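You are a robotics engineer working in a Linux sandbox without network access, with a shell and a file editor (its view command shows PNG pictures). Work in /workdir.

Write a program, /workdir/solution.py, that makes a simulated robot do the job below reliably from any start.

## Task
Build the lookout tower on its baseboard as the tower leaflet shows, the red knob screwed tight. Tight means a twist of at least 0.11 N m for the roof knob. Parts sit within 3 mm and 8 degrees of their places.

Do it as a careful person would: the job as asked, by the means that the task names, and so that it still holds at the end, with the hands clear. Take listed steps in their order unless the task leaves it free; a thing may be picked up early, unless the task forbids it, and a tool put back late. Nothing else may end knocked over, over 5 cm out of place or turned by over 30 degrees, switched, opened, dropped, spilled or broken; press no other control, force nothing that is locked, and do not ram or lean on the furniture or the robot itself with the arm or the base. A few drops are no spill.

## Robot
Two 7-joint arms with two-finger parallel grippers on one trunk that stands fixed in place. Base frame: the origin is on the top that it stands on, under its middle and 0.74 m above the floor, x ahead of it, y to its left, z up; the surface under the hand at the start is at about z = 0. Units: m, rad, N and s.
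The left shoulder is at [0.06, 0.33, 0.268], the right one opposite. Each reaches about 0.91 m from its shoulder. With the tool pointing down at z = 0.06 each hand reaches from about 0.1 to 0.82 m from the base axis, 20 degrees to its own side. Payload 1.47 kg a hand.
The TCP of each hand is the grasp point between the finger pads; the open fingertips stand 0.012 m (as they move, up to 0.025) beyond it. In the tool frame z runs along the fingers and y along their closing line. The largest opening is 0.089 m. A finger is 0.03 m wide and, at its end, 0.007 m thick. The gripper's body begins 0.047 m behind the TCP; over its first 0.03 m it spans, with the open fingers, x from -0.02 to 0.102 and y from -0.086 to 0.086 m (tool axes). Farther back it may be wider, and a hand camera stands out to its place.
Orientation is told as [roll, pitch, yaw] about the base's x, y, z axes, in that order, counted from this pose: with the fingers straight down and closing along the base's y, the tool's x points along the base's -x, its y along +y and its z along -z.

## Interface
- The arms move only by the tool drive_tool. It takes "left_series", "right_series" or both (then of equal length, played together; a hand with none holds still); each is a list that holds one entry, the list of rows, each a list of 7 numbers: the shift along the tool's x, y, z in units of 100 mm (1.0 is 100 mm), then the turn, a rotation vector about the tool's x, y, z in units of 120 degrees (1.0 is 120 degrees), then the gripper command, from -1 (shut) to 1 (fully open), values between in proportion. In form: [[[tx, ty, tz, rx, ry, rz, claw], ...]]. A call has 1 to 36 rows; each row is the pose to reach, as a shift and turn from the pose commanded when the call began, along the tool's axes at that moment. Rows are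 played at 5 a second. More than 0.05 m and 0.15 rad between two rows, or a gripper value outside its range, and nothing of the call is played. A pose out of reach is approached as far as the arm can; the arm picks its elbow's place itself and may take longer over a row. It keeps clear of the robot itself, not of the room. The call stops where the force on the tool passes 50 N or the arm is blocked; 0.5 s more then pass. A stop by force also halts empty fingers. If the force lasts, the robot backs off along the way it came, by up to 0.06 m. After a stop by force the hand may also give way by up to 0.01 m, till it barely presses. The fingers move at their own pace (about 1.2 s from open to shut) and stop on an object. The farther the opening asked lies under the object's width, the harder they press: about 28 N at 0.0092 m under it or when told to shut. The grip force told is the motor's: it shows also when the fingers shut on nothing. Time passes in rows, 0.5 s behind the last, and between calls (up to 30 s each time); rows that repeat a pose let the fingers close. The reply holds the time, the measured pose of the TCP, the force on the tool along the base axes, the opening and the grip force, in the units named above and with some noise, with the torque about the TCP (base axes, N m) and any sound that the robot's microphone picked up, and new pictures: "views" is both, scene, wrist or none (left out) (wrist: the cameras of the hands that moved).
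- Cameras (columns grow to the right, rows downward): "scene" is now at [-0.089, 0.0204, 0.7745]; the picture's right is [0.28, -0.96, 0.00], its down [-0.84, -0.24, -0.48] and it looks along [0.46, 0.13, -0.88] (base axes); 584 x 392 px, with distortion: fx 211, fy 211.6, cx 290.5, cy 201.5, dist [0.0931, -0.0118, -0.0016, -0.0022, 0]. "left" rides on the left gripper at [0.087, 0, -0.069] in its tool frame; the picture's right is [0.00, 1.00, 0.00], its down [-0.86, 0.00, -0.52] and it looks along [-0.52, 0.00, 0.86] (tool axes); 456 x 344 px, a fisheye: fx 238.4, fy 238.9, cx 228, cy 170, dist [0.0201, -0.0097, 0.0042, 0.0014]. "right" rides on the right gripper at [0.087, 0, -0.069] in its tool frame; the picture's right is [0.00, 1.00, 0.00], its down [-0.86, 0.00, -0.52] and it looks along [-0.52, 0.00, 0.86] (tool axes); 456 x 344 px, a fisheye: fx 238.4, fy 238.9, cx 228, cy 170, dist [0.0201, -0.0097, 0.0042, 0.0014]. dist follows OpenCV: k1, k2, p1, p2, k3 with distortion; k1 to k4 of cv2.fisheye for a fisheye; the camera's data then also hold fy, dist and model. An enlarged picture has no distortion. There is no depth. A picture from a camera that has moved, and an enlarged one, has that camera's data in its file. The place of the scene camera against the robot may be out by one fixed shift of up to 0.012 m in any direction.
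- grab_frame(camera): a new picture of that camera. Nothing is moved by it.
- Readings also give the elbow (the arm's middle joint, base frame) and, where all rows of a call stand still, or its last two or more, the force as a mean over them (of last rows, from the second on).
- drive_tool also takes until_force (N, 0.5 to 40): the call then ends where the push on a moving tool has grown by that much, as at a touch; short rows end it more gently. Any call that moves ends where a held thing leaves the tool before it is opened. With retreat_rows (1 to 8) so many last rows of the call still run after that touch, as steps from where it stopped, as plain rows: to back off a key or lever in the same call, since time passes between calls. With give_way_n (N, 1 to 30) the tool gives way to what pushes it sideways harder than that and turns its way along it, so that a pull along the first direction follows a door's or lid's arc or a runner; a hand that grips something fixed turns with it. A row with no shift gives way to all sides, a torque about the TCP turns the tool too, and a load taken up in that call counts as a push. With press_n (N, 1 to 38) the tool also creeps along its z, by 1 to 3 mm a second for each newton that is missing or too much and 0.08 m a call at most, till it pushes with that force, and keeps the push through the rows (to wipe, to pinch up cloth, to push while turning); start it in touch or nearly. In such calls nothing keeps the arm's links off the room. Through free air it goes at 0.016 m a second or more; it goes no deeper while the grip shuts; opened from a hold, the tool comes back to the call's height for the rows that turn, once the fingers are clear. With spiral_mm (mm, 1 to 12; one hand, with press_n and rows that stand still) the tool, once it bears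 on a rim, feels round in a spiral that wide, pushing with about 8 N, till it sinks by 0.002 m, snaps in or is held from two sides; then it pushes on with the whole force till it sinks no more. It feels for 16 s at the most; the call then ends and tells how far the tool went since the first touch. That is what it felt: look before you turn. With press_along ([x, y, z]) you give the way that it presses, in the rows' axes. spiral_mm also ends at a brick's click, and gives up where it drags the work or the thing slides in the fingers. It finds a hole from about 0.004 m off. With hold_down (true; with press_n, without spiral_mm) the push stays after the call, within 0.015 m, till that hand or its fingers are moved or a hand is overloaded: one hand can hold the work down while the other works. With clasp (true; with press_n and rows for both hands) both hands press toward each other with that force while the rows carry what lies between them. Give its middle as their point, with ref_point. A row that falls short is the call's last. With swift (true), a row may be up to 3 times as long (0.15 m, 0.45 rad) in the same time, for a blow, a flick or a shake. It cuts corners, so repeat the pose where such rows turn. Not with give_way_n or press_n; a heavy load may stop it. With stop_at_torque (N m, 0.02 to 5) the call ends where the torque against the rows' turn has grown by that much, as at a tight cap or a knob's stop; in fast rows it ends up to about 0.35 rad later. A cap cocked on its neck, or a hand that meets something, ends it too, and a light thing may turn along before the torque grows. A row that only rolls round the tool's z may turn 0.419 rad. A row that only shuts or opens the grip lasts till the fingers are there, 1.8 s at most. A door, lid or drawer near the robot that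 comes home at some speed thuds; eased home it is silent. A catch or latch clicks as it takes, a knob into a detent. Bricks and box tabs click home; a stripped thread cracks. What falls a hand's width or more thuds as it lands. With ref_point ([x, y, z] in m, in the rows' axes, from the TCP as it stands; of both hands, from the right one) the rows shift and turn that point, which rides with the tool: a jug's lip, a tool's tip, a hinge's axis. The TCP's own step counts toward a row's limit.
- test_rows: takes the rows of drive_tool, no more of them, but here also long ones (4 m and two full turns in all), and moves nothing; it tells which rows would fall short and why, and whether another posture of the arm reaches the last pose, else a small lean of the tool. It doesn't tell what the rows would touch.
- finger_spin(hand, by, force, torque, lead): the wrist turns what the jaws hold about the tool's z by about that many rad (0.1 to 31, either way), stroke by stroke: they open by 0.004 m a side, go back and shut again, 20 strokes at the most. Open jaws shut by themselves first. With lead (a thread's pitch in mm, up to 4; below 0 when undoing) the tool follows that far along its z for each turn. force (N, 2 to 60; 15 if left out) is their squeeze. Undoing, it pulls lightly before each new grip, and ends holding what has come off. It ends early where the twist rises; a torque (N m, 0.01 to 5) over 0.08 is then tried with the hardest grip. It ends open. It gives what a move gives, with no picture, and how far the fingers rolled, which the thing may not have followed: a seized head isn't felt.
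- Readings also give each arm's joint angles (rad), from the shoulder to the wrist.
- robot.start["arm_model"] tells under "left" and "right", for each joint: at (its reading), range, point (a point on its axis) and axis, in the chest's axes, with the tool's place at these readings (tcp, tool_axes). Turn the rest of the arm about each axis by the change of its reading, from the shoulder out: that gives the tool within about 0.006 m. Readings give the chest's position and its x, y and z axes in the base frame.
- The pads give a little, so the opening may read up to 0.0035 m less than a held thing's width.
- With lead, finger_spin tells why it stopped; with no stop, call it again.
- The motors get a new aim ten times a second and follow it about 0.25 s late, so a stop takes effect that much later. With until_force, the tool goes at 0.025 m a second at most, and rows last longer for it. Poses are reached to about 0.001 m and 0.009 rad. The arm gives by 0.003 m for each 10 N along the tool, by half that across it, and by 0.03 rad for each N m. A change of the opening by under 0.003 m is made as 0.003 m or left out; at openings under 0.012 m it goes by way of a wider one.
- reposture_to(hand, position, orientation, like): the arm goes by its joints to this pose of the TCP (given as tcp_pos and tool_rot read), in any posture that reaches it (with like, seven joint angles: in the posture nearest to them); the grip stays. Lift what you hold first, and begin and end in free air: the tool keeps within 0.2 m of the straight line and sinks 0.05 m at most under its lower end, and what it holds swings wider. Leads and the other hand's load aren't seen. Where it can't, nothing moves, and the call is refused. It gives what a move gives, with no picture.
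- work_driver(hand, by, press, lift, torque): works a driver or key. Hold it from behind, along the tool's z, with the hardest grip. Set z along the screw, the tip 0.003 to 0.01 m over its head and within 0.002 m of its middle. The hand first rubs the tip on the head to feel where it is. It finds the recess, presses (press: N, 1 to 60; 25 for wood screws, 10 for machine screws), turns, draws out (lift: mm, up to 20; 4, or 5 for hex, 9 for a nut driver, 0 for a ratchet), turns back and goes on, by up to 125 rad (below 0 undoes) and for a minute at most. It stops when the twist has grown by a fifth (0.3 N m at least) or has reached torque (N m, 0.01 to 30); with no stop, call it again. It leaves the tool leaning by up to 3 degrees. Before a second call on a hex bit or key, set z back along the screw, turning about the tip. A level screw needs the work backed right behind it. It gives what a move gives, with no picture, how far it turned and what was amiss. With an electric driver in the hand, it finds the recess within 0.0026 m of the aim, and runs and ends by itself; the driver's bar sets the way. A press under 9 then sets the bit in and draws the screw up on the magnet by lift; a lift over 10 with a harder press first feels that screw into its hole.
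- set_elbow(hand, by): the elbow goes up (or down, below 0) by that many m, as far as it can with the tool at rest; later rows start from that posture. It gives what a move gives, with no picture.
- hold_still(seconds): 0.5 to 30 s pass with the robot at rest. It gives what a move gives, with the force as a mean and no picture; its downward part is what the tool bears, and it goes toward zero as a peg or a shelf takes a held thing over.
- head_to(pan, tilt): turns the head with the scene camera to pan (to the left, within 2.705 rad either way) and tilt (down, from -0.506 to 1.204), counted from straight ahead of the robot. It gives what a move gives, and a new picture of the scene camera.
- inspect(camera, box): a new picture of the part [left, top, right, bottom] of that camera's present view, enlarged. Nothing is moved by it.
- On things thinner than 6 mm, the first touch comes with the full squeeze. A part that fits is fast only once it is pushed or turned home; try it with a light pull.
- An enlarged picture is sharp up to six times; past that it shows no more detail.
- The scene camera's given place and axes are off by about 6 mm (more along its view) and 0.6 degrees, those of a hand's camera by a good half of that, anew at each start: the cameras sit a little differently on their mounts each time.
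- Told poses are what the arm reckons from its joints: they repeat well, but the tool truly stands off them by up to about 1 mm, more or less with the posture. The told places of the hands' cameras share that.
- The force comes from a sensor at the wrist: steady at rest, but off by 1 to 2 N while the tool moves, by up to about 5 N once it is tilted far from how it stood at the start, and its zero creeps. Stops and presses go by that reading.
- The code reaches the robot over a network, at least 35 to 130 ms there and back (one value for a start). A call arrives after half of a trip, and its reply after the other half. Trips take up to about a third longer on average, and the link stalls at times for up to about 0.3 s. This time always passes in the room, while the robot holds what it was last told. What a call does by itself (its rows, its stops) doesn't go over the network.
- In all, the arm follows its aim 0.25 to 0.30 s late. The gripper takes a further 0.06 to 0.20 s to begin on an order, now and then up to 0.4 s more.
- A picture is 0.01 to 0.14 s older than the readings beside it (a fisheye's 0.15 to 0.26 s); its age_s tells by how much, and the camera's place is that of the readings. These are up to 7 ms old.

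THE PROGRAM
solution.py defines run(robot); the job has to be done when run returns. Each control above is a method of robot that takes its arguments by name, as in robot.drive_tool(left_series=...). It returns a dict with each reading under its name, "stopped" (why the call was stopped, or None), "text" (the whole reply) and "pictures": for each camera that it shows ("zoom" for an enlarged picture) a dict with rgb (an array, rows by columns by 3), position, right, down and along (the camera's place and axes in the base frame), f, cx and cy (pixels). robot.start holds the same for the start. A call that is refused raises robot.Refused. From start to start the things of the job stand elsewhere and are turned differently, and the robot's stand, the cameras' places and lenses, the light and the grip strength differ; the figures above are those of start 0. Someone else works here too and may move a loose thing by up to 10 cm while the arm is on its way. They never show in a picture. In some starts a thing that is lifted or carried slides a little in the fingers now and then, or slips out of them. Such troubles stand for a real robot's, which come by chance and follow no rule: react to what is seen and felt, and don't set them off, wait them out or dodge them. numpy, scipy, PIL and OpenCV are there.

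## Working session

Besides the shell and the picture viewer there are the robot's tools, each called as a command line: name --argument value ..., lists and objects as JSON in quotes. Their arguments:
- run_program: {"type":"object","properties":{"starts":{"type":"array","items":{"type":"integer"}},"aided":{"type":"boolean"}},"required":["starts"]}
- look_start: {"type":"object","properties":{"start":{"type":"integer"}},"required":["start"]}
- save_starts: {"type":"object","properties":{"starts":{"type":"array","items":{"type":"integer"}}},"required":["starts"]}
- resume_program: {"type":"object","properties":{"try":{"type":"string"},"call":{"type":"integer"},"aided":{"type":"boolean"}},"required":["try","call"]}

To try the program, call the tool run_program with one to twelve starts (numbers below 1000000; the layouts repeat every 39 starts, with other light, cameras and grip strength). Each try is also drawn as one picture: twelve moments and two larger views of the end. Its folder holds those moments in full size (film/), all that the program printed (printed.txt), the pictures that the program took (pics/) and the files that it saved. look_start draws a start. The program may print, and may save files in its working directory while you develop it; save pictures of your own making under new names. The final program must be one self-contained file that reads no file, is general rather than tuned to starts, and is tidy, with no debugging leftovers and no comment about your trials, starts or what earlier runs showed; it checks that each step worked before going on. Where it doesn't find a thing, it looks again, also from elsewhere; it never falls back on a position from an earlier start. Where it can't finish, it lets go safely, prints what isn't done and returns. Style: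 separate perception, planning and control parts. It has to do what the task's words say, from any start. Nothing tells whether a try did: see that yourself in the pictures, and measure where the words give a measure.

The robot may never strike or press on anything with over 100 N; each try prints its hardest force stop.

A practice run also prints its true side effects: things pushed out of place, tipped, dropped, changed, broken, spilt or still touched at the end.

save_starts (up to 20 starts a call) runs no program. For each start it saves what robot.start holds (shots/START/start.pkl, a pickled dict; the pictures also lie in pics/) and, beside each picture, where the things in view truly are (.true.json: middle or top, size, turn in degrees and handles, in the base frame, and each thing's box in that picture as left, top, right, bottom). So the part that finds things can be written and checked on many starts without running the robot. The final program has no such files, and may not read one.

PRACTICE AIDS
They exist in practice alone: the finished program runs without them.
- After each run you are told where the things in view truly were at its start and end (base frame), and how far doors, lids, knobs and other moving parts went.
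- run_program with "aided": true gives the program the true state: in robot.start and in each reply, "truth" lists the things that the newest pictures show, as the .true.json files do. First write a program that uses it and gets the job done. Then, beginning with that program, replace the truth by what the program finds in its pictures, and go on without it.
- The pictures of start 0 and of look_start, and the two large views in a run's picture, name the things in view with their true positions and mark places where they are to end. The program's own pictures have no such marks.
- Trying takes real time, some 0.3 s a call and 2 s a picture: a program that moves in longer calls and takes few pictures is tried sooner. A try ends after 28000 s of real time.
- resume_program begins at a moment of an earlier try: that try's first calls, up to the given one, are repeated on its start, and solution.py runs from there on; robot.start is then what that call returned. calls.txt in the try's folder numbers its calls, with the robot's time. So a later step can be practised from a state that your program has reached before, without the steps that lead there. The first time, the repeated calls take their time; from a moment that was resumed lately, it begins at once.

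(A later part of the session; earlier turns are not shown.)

```bash
cd /workdir; cat > tools_show.py <<'E'
import json,pickle
for s in range(39):
    T=json.load(open(f'shots/{s}/pics/000_scene.true.json'))['things']
    d=pickle.load(open(f'shots/{s}/start.pkl','rb'))
    print('---',s,'L',d['left_tcp_pos'],d['left_tool_rot'],'R',d['right_tcp_pos'],d['right_tool_rot'],d['head pan, tilt'],d['chest position'])
    if s<12:
      for t in T: print('   ',t['name'],t['centre'],t['size'],t['yaw'],t['tilt'],t['foot_top_z'])
E
python3 tools_show.py
python3 -c "
from PIL import Image
for k in range(2):
  W=Image.new('RGB',(584*3,392*3))
  for i in range(9):
    W.paste(Image.open(f'shots/{k*9+i}/pics/000_scene.png'),(584*(i%3),392*(i//3)))
  W.save(f'/tmp/m{k}.png')
"
```

```text
--- 0 L [0.1124, 0.6191, 0.2589] [0.0, 0.002, -0.002] R [0.388, -0.0532, 0.285] [0.0, 0.0, 0.0] [0.279, 1.068] [0.0001, -0.0002, 0.268]
    tower baseboard [0.347, 0.149, 0.018] [0.15, 0.17, 0.035] 90.0 0 [0.0, 0.035]
    tower leg [0.239, 0.595, 0.067] [0.02, 0.02, 0.115] -99.0 0 [0.009, 0.124]
    tower leg [0.229, 0.534, 0.067] [0.02, 0.02, 0.115] -99.0 0 [0.009, 0.124]
    tower leg [0.22, 0.473, 0.067] [0.02, 0.02, 0.115] -99.0 0 [0.009, 0.124]
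    tower leg [0.211, 0.412, 0.067] [0.02, 0.02, 0.115] -99.0 0 [0.009, 0.124]
    brace frame [0.371, 0.532, 0.022] [0.098, 0.098, 0.01] -99.0 0 [0.017, 0.027]
    tower platform [0.181, -0.165, 0.061] [0.11, 0.11, 0.104] -178.0 0 [0.009, 0.113]
    lookout room [0.309, -0.27, 0.031] [0.056, 0.056, 0.044] 26.0 0 [0.009, 0.053]
    tower roof [0.408, -0.113, 0.027] [0.084, 0.084, 0.036] -15.0 0 [0.009, 0.045]
    toy ladder [0.5, 0.423, 0.051] [0.05, 0.018, 0.135] -98.0 49 [0.0, 0.102]
    roof knob [0.231, -0.266, 0.021] [0.026, 0.026, 0.033] 78.0 81 [0.006, 0.037]
    tower leaflet [0.604, -0.075, 0.133] [0.42, 0.193, 0.265] -90.0 0 [0.0, 0.265]
    lookout board [0.32, -0.181, 0.005] [0.26, 0.28, 0.009] -76.0 0 [0.0, 0.009]
    trestle board [0.314, 0.49, 0.009] [0.26, 0.28, 0.017] -99.0 0 [0.0, 0.017]
--- 1 L [0.3598, 0.1554, 0.3137] [0.0, 0.002, 0.0] R [0.4428, -0.2382, 0.3271] [0.002, 0.0, 0.0] [0.026, 1.07] [0.0001, 0.0001, 0.2679]
    tower baseboard [0.289, 0.015, 0.018] [0.15, 0.17, 0.035] -156.0 0 [0.0, 0.035]
    tower leg [0.193, 0.46, 0.067] [0.02, 0.02, 0.115] -84.0 0 [0.009, 0.124]
    tower leg [0.2, 0.398, 0.067] [0.02, 0.02, 0.115] -84.0 0 [0.009, 0.124]
    tower leg [0.206, 0.337, 0.067] [0.02, 0.02, 0.115] -84.0 0 [0.009, 0.124]
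    tower leg [0.213, 0.275, 0.067] [0.02, 0.02, 0.115] -84.0 0 [0.009, 0.124]
    brace frame [0.337, 0.432, 0.022] [0.098, 0.098, 0.01] -84.0 0 [0.017, 0.027]
    tower platform [0.239, -0.195, 0.061] [0.11, 0.11, 0.104] 28.0 0 [0.009, 0.113]
    lookout room [0.274, -0.364, 0.031] [0.056, 0.056, 0.044] 47.0 0 [0.009, 0.053]
    tower roof [0.409, -0.307, 0.027] [0.084, 0.084, 0.036] -167.0 0 [0.009, 0.045]
    toy ladder [0.405, 0.274, 0.077] [0.05, 0.018, 0.135] 152.0 0 [0.009, 0.144]
    roof knob [0.498, -0.23, 0.016] [0.026, 0.026, 0.033] -21.0 130 [-0.005, 0.038]
    tower leaflet [0.604, -0.175, 0.133] [0.42, 0.193, 0.265] -90.0 0 [0.0, 0.265]
    lookout board [0.325, -0.265, 0.005] [0.26, 0.28, 0.009] -90.0 0 [0.0, 0.009]
    steamer leaflet [0.604, 0.285, 0.133] [0.42, 0.193, 0.265] -90.0 0 [0.0, 0.265]
    trestle board [0.293, 0.377, 0.009] [0.26, 0.28, 0.017] -84.0 0 [0.0, 0.017]
--- 2 L [0.4581, 0.0648, 0.2538] [0.0, 0.0, 0.0] R [0.4491, -0.4398, 0.268] [0.0, 0.0, 0.0] [-0.175, 1.08] [0.0002, -0.0, 0.2681]
    tower baseboard [0.256, -0.04, 0.018] [0.15, 0.17, 0.035] -6.0 0 [0.0, 0.035]
    tower leg [0.203, 0.381, 0.067] [0.02, 0.02, 0.115] -82.0 0 [0.009, 0.124]
    tower leg [0.212, 0.319, 0.067] [0.02, 0.02, 0.115] -82.0 0 [0.009, 0.124]
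    tower leg [0.221, 0.258, 0.067] [0.02, 0.02, 0.115] -82.0 0 [0.009, 0.124]
    tower leg [0.23, 0.197, 0.067] [0.02, 0.02, 0.115] -82.0 0 [0.009, 0.124]
    brace frame [0.348, 0.359, 0.022] [0.098, 0.098, 0.01] -82.0 0 [0.017, 0.027]
    tower platform [0.254, -0.323, 0.061] [0.11, 0.11, 0.104] -92.0 0 [0.009, 0.113]
    lookout room [0.222, -0.486, 0.031] [0.056, 0.056, 0.044] 179.0 0 [0.009, 0.053]
    tower roof [0.43, -0.348, 0.027] [0.084, 0.084, 0.036] -119.0 0 [0.009, 0.045]
    toy ladder [0.409, 0.241, 0.077] [0.05, 0.018, 0.135] 26.0 0 [0.009, 0.144]
    roof knob [0.19, -0.415, 0.021] [0.026, 0.026, 0.033] 38.0 81 [0.006, 0.037]
    steamer leaflet [0.604, 0.185, 0.133] [0.42, 0.193, 0.265] -90.0 0 [0.0, 0.265]
    tower leaflet [0.604, -0.275, 0.133] [0.42, 0.193, 0.265] -90.0 0 [0.0, 0.265]
    lookout board [0.316, -0.38, 0.005] [0.26, 0.28, 0.009] -92.0 0 [0.0, 0.009]
    long notched log [0.442, -0.75, 0.145] [0.19, 0.014, 0.02] -90.0 0 [0.135, 0.155]
    long notched log [0.477, -0.751, 0.145] [0.19, 0.014, 0.02] -90.0 0 [0.135, 0.155]
--- 3 L [0.4431, 0.3066, 0.2445] [0.0, -0.002, 0.0] R [0.3833, -0.08, 0.336] [0.0, 0.0, 0.0] [0.192, 1.082] [0.0001, 0.0001, 0.268]
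    tower baseboard [0.351, 0.082, 0.018] [0.15, 0.17, 0.035] 18.0 0 [0.0, 0.035]
    tower leg [0.229, 0.508, 0.067] [0.02, 0.02, 0.115] -89.0 0 [0.009, 0.124]
    tower leg [0.23, 0.446, 0.067] [0.02, 0.02, 0.115] -89.0 0 [0.009, 0.124]
    tower leg [0.231, 0.384, 0.067] [0.02, 0.02, 0.115] -89.0 0 [0.009, 0.124]
    tower leg [0.232, 0.322, 0.067] [0.02, 0.02, 0.115] -89.0 0 [0.009, 0.124]
    brace frame [0.37, 0.467, 0.022] [0.098, 0.098, 0.01] -89.0 0 [0.017, 0.027]
    tower platform [0.214, -0.204, 0.061] [0.11, 0.11, 0.104] 139.0 0 [0.009, 0.113]
    lookout room [0.346, -0.396, 0.029] [0.056, 0.056, 0.044] 176.0 14 [0.0, 0.058]
    tower roof [0.417, -0.193, 0.027] [0.084, 0.084, 0.036] -115.0 0 [0.009, 0.045]
    toy ladder [0.346, 0.371, 0.077] [0.05, 0.018, 0.135] 128.0 0 [0.009, 0.144]
    roof knob [0.345, -0.277, 0.021] [0.026, 0.026, 0.033] 83.0 81 [0.006, 0.037]
    steamer leaflet [0.604, 0.285, 0.133] [0.42, 0.193, 0.265] -90.0 0 [0.0, 0.265]
    trestle board [0.32, 0.417, 0.009] [0.26, 0.28, 0.017] -89.0 0 [0.0, 0.017]
    tower leaflet [0.597, -0.163, 0.133] [0.42, 0.193, 0.265] -89.0 0 [0.0, 0.265]
    lookout board [0.29, -0.238, 0.005] [0.26, 0.28, 0.009] -103.0 0 [0.0, 0.009]
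--- 4 L [0.4545, 0.2225, 0.2913] [0.0, 0.0, 0.0] R [0.3735, -0.1164, 0.3195] [0.0, 0.0, 0.002] [0.145, 1.147] [-0.0, -0.0001, 0.2681]
    tower baseboard [0.294, 0.073, 0.018] [0.15, 0.17, 0.035] 119.0 0 [0.0, 0.035]
    tower leg [0.199, 0.48, 0.067] [0.02, 0.02, 0.115] -80.0 0 [0.009, 0.124]
    tower leg [0.21, 0.419, 0.067] [0.02, 0.02, 0.115] -80.0 0 [0.009, 0.124]
    tower leg [0.221, 0.358, 0.067] [0.02, 0.02, 0.115] -80.0 0 [0.009, 0.124]
    tower leg [0.232, 0.297, 0.067] [0.02, 0.02, 0.115] -80.0 0 [0.009, 0.124]
    brace frame [0.345, 0.463, 0.022] [0.098, 0.098, 0.01] -80.0 0 [0.017, 0.027]
    tower platform [0.185, -0.138, 0.06] [0.11, 0.11, 0.104] -29.0 7 [0.0, 0.12]
    lookout room [0.254, -0.38, 0.031] [0.056, 0.056, 0.044] 165.0 0 [0.009, 0.053]
    tower roof [0.384, -0.205, 0.027] [0.084, 0.084, 0.036] -9.0 0 [0.009, 0.045]
    toy ladder [0.299, 0.328, 0.077] [0.05, 0.018, 0.135] 125.0 0 [0.009, 0.144]
    roof knob [0.337, -0.329, 0.021] [0.026, 0.026, 0.033] -74.0 81 [0.006, 0.037]
    steamer leaflet [0.604, 0.285, 0.133] [0.42, 0.193, 0.265] -90.0 0 [0.0, 0.265]
    tower leaflet [0.585, -0.181, 0.133] [0.42, 0.193, 0.265] -90.0 0 [0.0, 0.265]
    lookout board [0.303, -0.29, 0.005] [0.26, 0.28, 0.009] -104.0 0 [0.0, 0.009]
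    trestle board [0.304, 0.404, 0.009] [0.26, 0.28, 0.017] -80.0 0 [0.0, 0.017]
--- 5 L [0.3898, 0.0408, 0.3077] [0.0, 0.0, 0.0] R [0.3656, -0.2847, 0.321] [0.0, -0.002, -0.002] [0.012, 1.068] [0.0001, 0.0001, 0.2679]
    tower baseboard [0.265, -0.077, 0.018] [0.15, 0.17, 0.035] 178.0 0 [0.0, 0.035]
    tower leg [0.213, 0.384, 0.067] [0.02, 0.02, 0.115] -82.0 0 [0.009, 0.124]
    tower leg [0.221, 0.322, 0.067] [0.02, 0.02, 0.115] -82.0 0 [0.009, 0.124]
    tower leg [0.229, 0.261, 0.067] [0.02, 0.02, 0.115] -82.0 0 [0.009, 0.124]
    tower leg [0.237, 0.199, 0.067] [0.02, 0.02, 0.115] -82.0 0 [0.009, 0.124]
    brace frame [0.357, 0.359, 0.022] [0.098, 0.098, 0.01] -82.0 0 [0.017, 0.027]
    tower platform [0.232, -0.261, 0.061] [0.11, 0.11, 0.104] 45.0 0 [0.009, 0.113]
    lookout room [0.207, -0.436, 0.031] [0.056, 0.056, 0.044] -73.0 0 [0.009, 0.053]
    tower roof [0.399, -0.315, 0.027] [0.084, 0.084, 0.036] 72.0 0 [0.009, 0.045]
    toy ladder [0.417, 0.278, 0.077] [0.05, 0.018, 0.135] -150.0 0 [0.009, 0.144]
    roof knob [0.394, -0.231, 0.021] [0.026, 0.026, 0.033] 41.0 81 [0.006, 0.037]
    lookout board [0.325, -0.319, 0.005] [0.26, 0.28, 0.009] -91.0 0 [0.0, 0.009]
    tower leaflet [0.59, -0.285, 0.133] [0.42, 0.193, 0.265] -92.0 0 [0.0, 0.265]
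    steamer leaflet [0.604, 0.185, 0.133] [0.42, 0.193, 0.265] -90.0 0 [0.0, 0.265]
    trestle board [0.314, 0.303, 0.009] [0.26, 0.28, 0.017] -82.0 0 [0.0, 0.017]
--- 6 L [0.3466, 0.182, 0.3473] [0.0, 0.0, -0.002] R [0.4316, -0.1664, 0.2702] [-0.002, 0.0, 0.0] [0.052, 1.096] [-0.0001, 0.0, 0.2682]
    tower baseboard [0.307, 0.029, 0.018] [0.15, 0.17, 0.035] 95.0 0 [0.0, 0.035]
    tower leg [0.219, 0.448, 0.067] [0.02, 0.02, 0.115] -93.0 0 [0.009, 0.124]
    tower leg [0.215, 0.386, 0.067] [0.02, 0.02, 0.115] -93.0 0 [0.009, 0.124]
    tower leg [0.212, 0.325, 0.067] [0.02, 0.02, 0.115] -93.0 0 [0.009, 0.124]
    tower leg [0.208, 0.263, 0.067] [0.02, 0.02, 0.115] -93.0 0 [0.009, 0.124]
    brace frame [0.356, 0.397, 0.022] [0.098, 0.098, 0.01] -93.0 0 [0.017, 0.027]
    tower platform [0.195, -0.156, 0.061] [0.11, 0.11, 0.104] 31.0 0 [0.009, 0.113]
    lookout room [0.41, -0.294, 0.031] [0.056, 0.056, 0.044] -85.0 0 [0.009, 0.053]
    tower roof [0.4, -0.18, 0.027] [0.084, 0.084, 0.036] 49.0 0 [0.009, 0.045]
    toy ladder [0.411, 0.27, 0.077] [0.05, 0.018, 0.135] 158.0 0 [0.009, 0.144]
    roof knob [0.391, -0.378, 0.021] [0.026, 0.026, 0.033] 119.0 81 [0.006, 0.037]
    tower leaflet [0.592, -0.206, 0.133] [0.42, 0.193, 0.265] -91.0 0 [0.0, 0.265]
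    lookout board [0.279, -0.269, 0.005] [0.26, 0.28, 0.009] -98.0 0 [0.0, 0.009]
    steamer leaflet [0.604, 0.285, 0.133] [0.42, 0.193, 0.265] -90.0 0 [0.0, 0.265]
    trestle board [0.303, 0.35, 0.009] [0.26, 0.28, 0.017] -93.0 0 [0.0, 0.017]
--- 7 L [0.3385, 0.3153, 0.3446] [0.0, 0.0, 0.0] R [0.3854, -0.0695, 0.3184] [0.0, 0.0, -0.002] [0.351, 1.122] [0.0, 0.0, 0.2679]
    tower baseboard [0.266, 0.129, 0.018] [0.15, 0.17, 0.035] 102.0 0 [0.0, 0.035]
    tower leg [0.204, 0.564, 0.067] [0.02, 0.02, 0.115] -88.0 0 [0.009, 0.124]
    tower leg [0.206, 0.502, 0.067] [0.02, 0.02, 0.115] -88.0 0 [0.009, 0.124]
    tower leg [0.208, 0.44, 0.067] [0.02, 0.02, 0.115] -88.0 0 [0.009, 0.124]
    tower leg [0.211, 0.378, 0.067] [0.02, 0.02, 0.115] -88.0 0 [0.009, 0.124]
    brace frame [0.345, 0.526, 0.022] [0.098, 0.098, 0.01] -88.0 0 [0.017, 0.027]
    tower platform [0.183, -0.127, 0.059] [0.11, 0.11, 0.104] 90.0 8 [0.0, 0.119]
    lookout room [0.361, -0.047, 0.028] [0.056, 0.056, 0.044] 43.0 10 [0.0, 0.057]
    tower roof [0.429, -0.176, 0.027] [0.084, 0.084, 0.036] 8.0 0 [0.009, 0.045]
    toy ladder [0.331, 0.357, 0.077] [0.05, 0.018, 0.135] 19.0 0 [0.009, 0.144]
    roof knob [0.344, -0.219, 0.021] [0.026, 0.026, 0.033] 140.0 81 [0.006, 0.037]
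    tower leaflet [0.604, -0.075, 0.133] [0.42, 0.193, 0.265] -90.0 0 [0.0, 0.265]
    lookout board [0.335, -0.193, 0.005] [0.26, 0.28, 0.009] -93.0 0 [0.0, 0.009]
    steamer leaflet [0.604, 0.385, 0.133] [0.42, 0.193, 0.265] -90.0 0 [0.0, 0.265]
    trestle board [0.297, 0.474, 0.009] [0.26, 0.28, 0.017] -88.0 0 [0.0, 0.017]
--- 8 L [0.4307, 0.1684, 0.2939] [0.0, 0.002, 0.0] R [0.4345, -0.1601, 0.2461] [0.0, -0.002, 0.0] [0.169, 1.065] [0.0002, 0.0, 0.2679]
    tower baseboard [0.279, 0.056, 0.018] [0.15, 0.17, 0.035] -61.0 0 [0.0, 0.035]
    tower leg [0.227, 0.479, 0.067] [0.02, 0.02, 0.115] -102.0 0 [0.009, 0.124]
    tower leg [0.213, 0.419, 0.067] [0.02, 0.02, 0.115] -102.0 0 [0.009, 0.124]
    tower leg [0.2, 0.358, 0.067] [0.02, 0.02, 0.115] -102.0 0 [0.009, 0.124]
    tower leg [0.187, 0.297, 0.067] [0.02, 0.02, 0.115] -102.0 0 [0.009, 0.124]
    brace frame [0.354, 0.407, 0.022] [0.098, 0.098, 0.01] -102.0 0 [0.017, 0.027]
    tower platform [0.211, -0.15, 0.061] [0.11, 0.11, 0.104] 74.0 0 [0.009, 0.113]
    lookout room [0.394, -0.281, 0.031] [0.056, 0.056, 0.044] -47.0 0 [0.009, 0.053]
    tower roof [0.433, -0.177, 0.027] [0.084, 0.084, 0.036] 179.0 0 [0.009, 0.045]
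    toy ladder [0.427, 0.382, 0.077] [0.05, 0.018, 0.135] 93.0 0 [0.009, 0.144]
    roof knob [0.288, -0.398, 0.021] [0.026, 0.026, 0.033] 31.0 81 [0.006, 0.037]
    tower leaflet [0.604, -0.175, 0.133] [0.42, 0.193, 0.265] -90.0 0 [0.0, 0.265]
    lookout board [0.335, -0.279, 0.005] [0.26, 0.28, 0.009] -96.0 0 [0.0, 0.009]
    steamer leaflet [0.604, 0.285, 0.133] [0.42, 0.193, 0.265] -90.0 0 [0.0, 0.265]
    trestle board [0.295, 0.369, 0.009] [0.26, 0.28, 0.017] -102.0 0 [0.0, 0.017]
--- 9 L [0.3723, 0.1221, 0.299] [0.0, 0.0, 0.0] R [0.434, -0.2646, 0.3096] [0.001, 0.0, 0.002] [-0.03, 1.086] [-0.0001, -0.0, 0.268]
    tower baseboard [0.299, 0.022, 0.018] [0.15, 0.17, 0.035] 137.0 0 [0.0, 0.035]
    tower leg [0.232, 0.387, 0.067] [0.02, 0.02, 0.115] -93.0 0 [0.009, 0.124]
    tower leg [0.229, 0.326, 0.067] [0.02, 0.02, 0.115] -93.0 0 [0.009, 0.124]
    tower leg [0.225, 0.264, 0.067] [0.02, 0.02, 0.115] -93.0 0 [0.009, 0.124]
    tower leg [0.222, 0.202, 0.067] [0.02, 0.02, 0.115] -93.0 0 [0.009, 0.124]
    brace frame [0.37, 0.337, 0.022] [0.098, 0.098, 0.01] -93.0 0 [0.017, 0.027]
    tower platform [0.19, -0.234, 0.06] [0.11, 0.11, 0.104] 50.0 6 [0.0, 0.121]
    lookout room [0.288, -0.444, 0.031] [0.056, 0.056, 0.044] 162.0 0 [0.009, 0.053]
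    tower roof [0.408, -0.186, 0.025] [0.084, 0.084, 0.036] 93.0 9 [0.0, 0.05]
    toy ladder [0.436, 0.21, 0.077] [0.05, 0.018, 0.135] -23.0 0 [0.009, 0.144]
    roof knob [0.339, -0.366, 0.021] [0.026, 0.026, 0.033] -108.0 79 [0.001, 0.041]
    tower leaflet [0.604, -0.275, 0.133] [0.42, 0.193, 0.265] -90.0 0 [0.0, 0.265]
    steamer leaflet [0.604, 0.185, 0.133] [0.42, 0.193, 0.265] -90.0 0 [0.0, 0.265]
    lookout board [0.335, -0.326, 0.005] [0.26, 0.28, 0.009] -92.0 0 [0.0, 0.009]
    trestle board [0.317, 0.289, 0.009] [0.26, 0.28, 0.017] -93.0 0 [0.0, 0.017]
--- 10 L [0.1045, 0.6203, 0.3191] [-0.002, -0.004, 0.0] R [0.5136, -0.0221, 0.2629] [0.0, 0.0, 0.002] [0.257, 1.1] [-0.0, -0.0001, 0.2678]
    tower baseboard [0.343, 0.178, 0.018] [0.15, 0.17, 0.035] 69.0 0 [0.0, 0.035]
    tower leg [0.24, 0.571, 0.067] [0.02, 0.02, 0.115] -88.0 0 [0.009, 0.124]
    tower leg [0.242, 0.509, 0.067] [0.02, 0.02, 0.115] -88.0 0 [0.009, 0.124]
    tower leg [0.244, 0.447, 0.067] [0.02, 0.02, 0.115] -88.0 0 [0.009, 0.124]
    tower leg [0.245, 0.385, 0.067] [0.02, 0.02, 0.115] -88.0 0 [0.009, 0.124]
    brace frame [0.381, 0.532, 0.022] [0.098, 0.098, 0.01] -88.0 0 [0.017, 0.027]
    tower platform [0.231, -0.254, 0.061] [0.11, 0.11, 0.104] 77.0 0 [0.009, 0.113]
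    lookout room [0.397, -0.224, 0.031] [0.056, 0.056, 0.044] -98.0 0 [0.009, 0.053]
    tower roof [0.37, -0.033, 0.027] [0.084, 0.084, 0.036] 171.0 0 [0.009, 0.045]
    toy ladder [0.097, 0.577, 0.007] [0.05, 0.018, 0.135] 69.0 92 [-0.004, 0.019]
    roof knob [0.349, -0.138, 0.021] [0.026, 0.026, 0.033] -11.0 81 [0.006, 0.037]
    tower leaflet [0.604, -0.075, 0.133] [0.42, 0.193, 0.265] -90.0 0 [0.0, 0.265]
    lookout board [0.329, -0.165, 0.005] [0.26, 0.28, 0.009] -81.0 0 [0.0, 0.009]
    trestle board [0.333, 0.48, 0.009] [0.26, 0.28, 0.017] -88.0 0 [0.0, 0.017]
--- 11 L [0.4626, -0.0019, 0.2644] [0.0, 0.0, 0.0] R [0.4137, -0.4423, 0.3106] [0.0, -0.002, 0.0] [-0.077, 1.073] [0.0001, 0.0001, 0.2681]
    tower baseboard [0.302, -0.036, 0.018] [0.15, 0.17, 0.035] -136.0 0 [0.0, 0.035]
    tower leg [0.249, 0.383, 0.067] [0.02, 0.02, 0.115] -94.0 0 [0.009, 0.124]
    tower leg [0.244, 0.321, 0.067] [0.02, 0.02, 0.115] -94.0 0 [0.009, 0.124]
    tower leg [0.24, 0.259, 0.067] [0.02, 0.02, 0.115] -94.0 0 [0.009, 0.124]
    tower leg [0.236, 0.197, 0.067] [0.02, 0.02, 0.115] -94.0 0 [0.009, 0.124]
    brace frame [0.385, 0.33, 0.022] [0.098, 0.098, 0.01] -94.0 0 [0.017, 0.027]
    tower platform [0.249, -0.263, 0.061] [0.11, 0.11, 0.104] -143.0 0 [0.009, 0.113]
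    lookout room [0.174, -0.446, 0.029] [0.056, 0.056, 0.044] -158.0 12 [0.0, 0.059]
    tower roof [0.427, -0.499, 0.027] [0.084, 0.084, 0.036] -157.0 0 [0.009, 0.045]
    toy ladder [0.194, 0.258, 0.077] [0.05, 0.018, 0.135] 102.0 0 [0.009, 0.144]
    roof knob [0.3, -0.44, 0.021] [0.026, 0.026, 0.033] 21.0 81 [0.006, 0.037]
    steamer leaflet [0.604, 0.185, 0.133] [0.42, 0.193, 0.265] -90.0 0 [0.0, 0.265]
    lookout board [0.329, -0.364, 0.005] [0.26, 0.28, 0.009] -94.0 0 [0.0, 0.009]
    tower leaflet [0.599, -0.279, 0.133] [0.42, 0.193, 0.265] -91.0 0 [0.0, 0.265]
    long notched log [0.407, -0.75, 0.145] [0.19, 0.014, 0.02] -91.0 0 [0.135, 0.155]
    long notched log [0.442, -0.75, 0.145] [0.19, 0.014, 0.02] -90.0 0 [0.135, 0.155]
--- 12 L [0.4419, 0.1365, 0.2653] [0.0, 0.002, 0.0] R [0.4364, -0.1518, 0.2511] [0.0, 0.0, 0.002] [0.045, 1.136] [0.0002, -0.0001, 0.2681]
--- 13 L [0.423, 0.2714, 0.2549] [0.002, -0.002, 0.0] R [0.5026, -0.0575, 0.2626] [0.0, 0.002, 0.0] [0.061, 1.038] [0.0, -0.0, 0.2681]
--- 14 L [0.4747, 0.256, 0.2652] [-0.004, 0.0, 0.0] R [0.5495, -0.3301, 0.2653] [0.0, 0.0, -0.002] [0.269, 1.134] [-0.0002, -0.0001, 0.268]
--- 15 L [0.4629, 0.0013, 0.2959] [-0.002, -0.001, 0.0] R [0.3541, -0.2986, 0.3475] [0.0, -0.002, -0.002] [-0.091, 1.068] [0.0001, -0.0, 0.2679]
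--- 16 L [0.4629, 0.0028, 0.2613] [0.002, 0.0, 0.0] R [0.3812, -0.4245, 0.3387] [0.0, -0.002, 0.0] [-0.169, 1.068] [0.0001, -0.0, 0.268]
--- 17 L [0.3849, 0.0726, 0.3076] [0.0, 0.0, 0.0] R [0.432, -0.2859, 0.2576] [0.0, 0.002, 0.0] [-0.129, 1.056] [-0.0002, 0.0002, 0.2679]
--- 18 L [0.207, 0.5842, 0.2921] [-0.002, 0.0, 0.0] R [0.3899, -0.0348, 0.2805] [0.0, 0.0, 0.002] [0.089, 1.127] [0.0, -0.0002, 0.2681]
--- 19 L [0.3723, 0.2758, 0.3484] [-0.002, 0.0, 0.002] R [0.5497, -0.3299, 0.2163] [0.0, -0.002, 0.0] [0.133, 1.121] [0.0001, 0.0, 0.268]
--- 20 L [0.4074, 0.2196, 0.3202] [0.0, 0.0, 0.0] R [0.3722, -0.122, 0.3019] [0.0, 0.0, 0.0] [0.25, 1.119] [0.0001, -0.0001, 0.268]
--- 21 L [0.3677, 0.281, 0.3181] [0.0, 0.0, 0.0] R [0.3744, -0.1157, 0.3042] [0.0, 0.0, 0.0] [0.19, 1.031] [-0.0001, -0.0, 0.2681]
--- 22 L [0.4271, 0.1776, 0.3072] [0.0, 0.0, 0.0] R [0.451, -0.1032, 0.282] [0.0, 0.0, 0.0] [0.131, 1.079] [-0.0001, 0.0001, 0.2681]
--- 23 L [0.1253, 0.6163, 0.254] [0.0, 0.0, -0.002] R [0.3849, -0.0711, 0.3075] [0.0, 0.0, 0.002] [0.319, 1.037] [0.0001, 0.0, 0.268]
--- 24 L [0.4613, 0.2693, 0.2612] [0.0, -0.001, 0.0] R [0.37, -0.1271, 0.3211] [0.0, 0.0, 0.0] [0.145, 1.108] [-0.0002, 0.0, 0.2682]
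--- 25 L [0.0846, 0.6226, 0.2773] [0.0, 0.0, 0.0] R [0.4622, 0.0216, 0.3384] [0.0, 0.0, 0.0] [0.25, 1.093] [-0.0, -0.0001, 0.2682]
--- 26 L [0.4461, 0.2893, 0.2519] [0.0, 0.0, 0.0] R [0.4501, -0.1082, 0.257] [0.0, 0.0, -0.002] [0.185, 1.079] [0.0, -0.0001, 0.268]
--- 27 L [0.4354, 0.1567, 0.2779] [0.0, 0.0, -0.002] R [0.4204, -0.1934, 0.2958] [0.0, 0.0, 0.0] [-0.003, 1.096] [-0.0003, 0.0, 0.2681]
--- 28 L [0.2204, 0.576, 0.2565] [0.0, -0.002, 0.002] R [0.4841, -0.1159, 0.2786] [0.0, 0.0, 0.0] [0.401, 0.998] [0.0001, 0.0, 0.2678]
--- 29 L [0.4184, 0.289, 0.2756] [0.0, 0.0, 0.0] R [0.4913, -0.0874, 0.3329] [0.0, 0.0, 0.0] [0.257, 1.084] [0.0001, -0.0001, 0.268]
--- 30 L [0.4623, 0.0226, 0.2774] [0.002, -0.002, -0.003] R [0.2427, -0.6864, 0.2509] [0.0, 0.0, 0.0] [-0.04, 1.073] [-0.0, -0.0, 0.268]
--- 31 L [0.386, 0.0652, 0.2846] [0.0, 0.0, 0.0] R [0.3002, -0.6506, 0.2851] [0.0, 0.002, 0.0] [-0.033, 1.068] [0.0, -0.0, 0.2679]
--- 32 L [0.3974, 0.237, 0.3303] [0.0, 0.0, 0.0] R [0.4297, -0.1731, 0.2998] [0.0, -0.001, -0.002] [-0.007, 1.199] [0.0002, -0.0001, 0.2682]
--- 33 L [0.0923, 0.6221, 0.3295] [0.0, 0.0, 0.0] R [0.4618, -0.0293, 0.3508] [0.0, -0.002, -0.002] [0.351, 1.115] [-0.0001, -0.0001, 0.2679]
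--- 34 L [0.0942, 0.6216, 0.2762] [0.0, 0.0, 0.0] R [0.3895, 0.0403, 0.2952] [0.003, 0.0, -0.002] [0.295, 1.145] [0.0001, -0.0001, 0.268]
--- 35 L [0.4297, 0.1722, 0.286] [0.0, 0.0, 0.0] R [0.4176, -0.1995, 0.3012] [0.002, 0.0, -0.002] [0.141, 1.091] [-0.0002, -0.0001, 0.268]
--- 36 L [0.3981, 0.2361, 0.3198] [0.0, -0.002, 0.0] R [0.4882, -0.1179, 0.2751] [0.0, 0.0, -0.002] [0.099, 1.089] [0.0001, 0.0001, 0.2679]
--- 37 L [0.3558, 0.1627, 0.3312] [0.0, 0.0, 0.0] R [0.4233, -0.1874, 0.2706] [0.0, 0.0, 0.0] [0.175, 1.133] [-0.0002, -0.0, 0.268]
--- 38 L [0.3991, 0.2961, 0.3041] [0.002, 0.002, -0.002] R [0.3891, -0.0416, 0.2956] [0.0, 0.0, 0.0] [0.321, 1.051] [0.0, -0.0, 0.2681]
```

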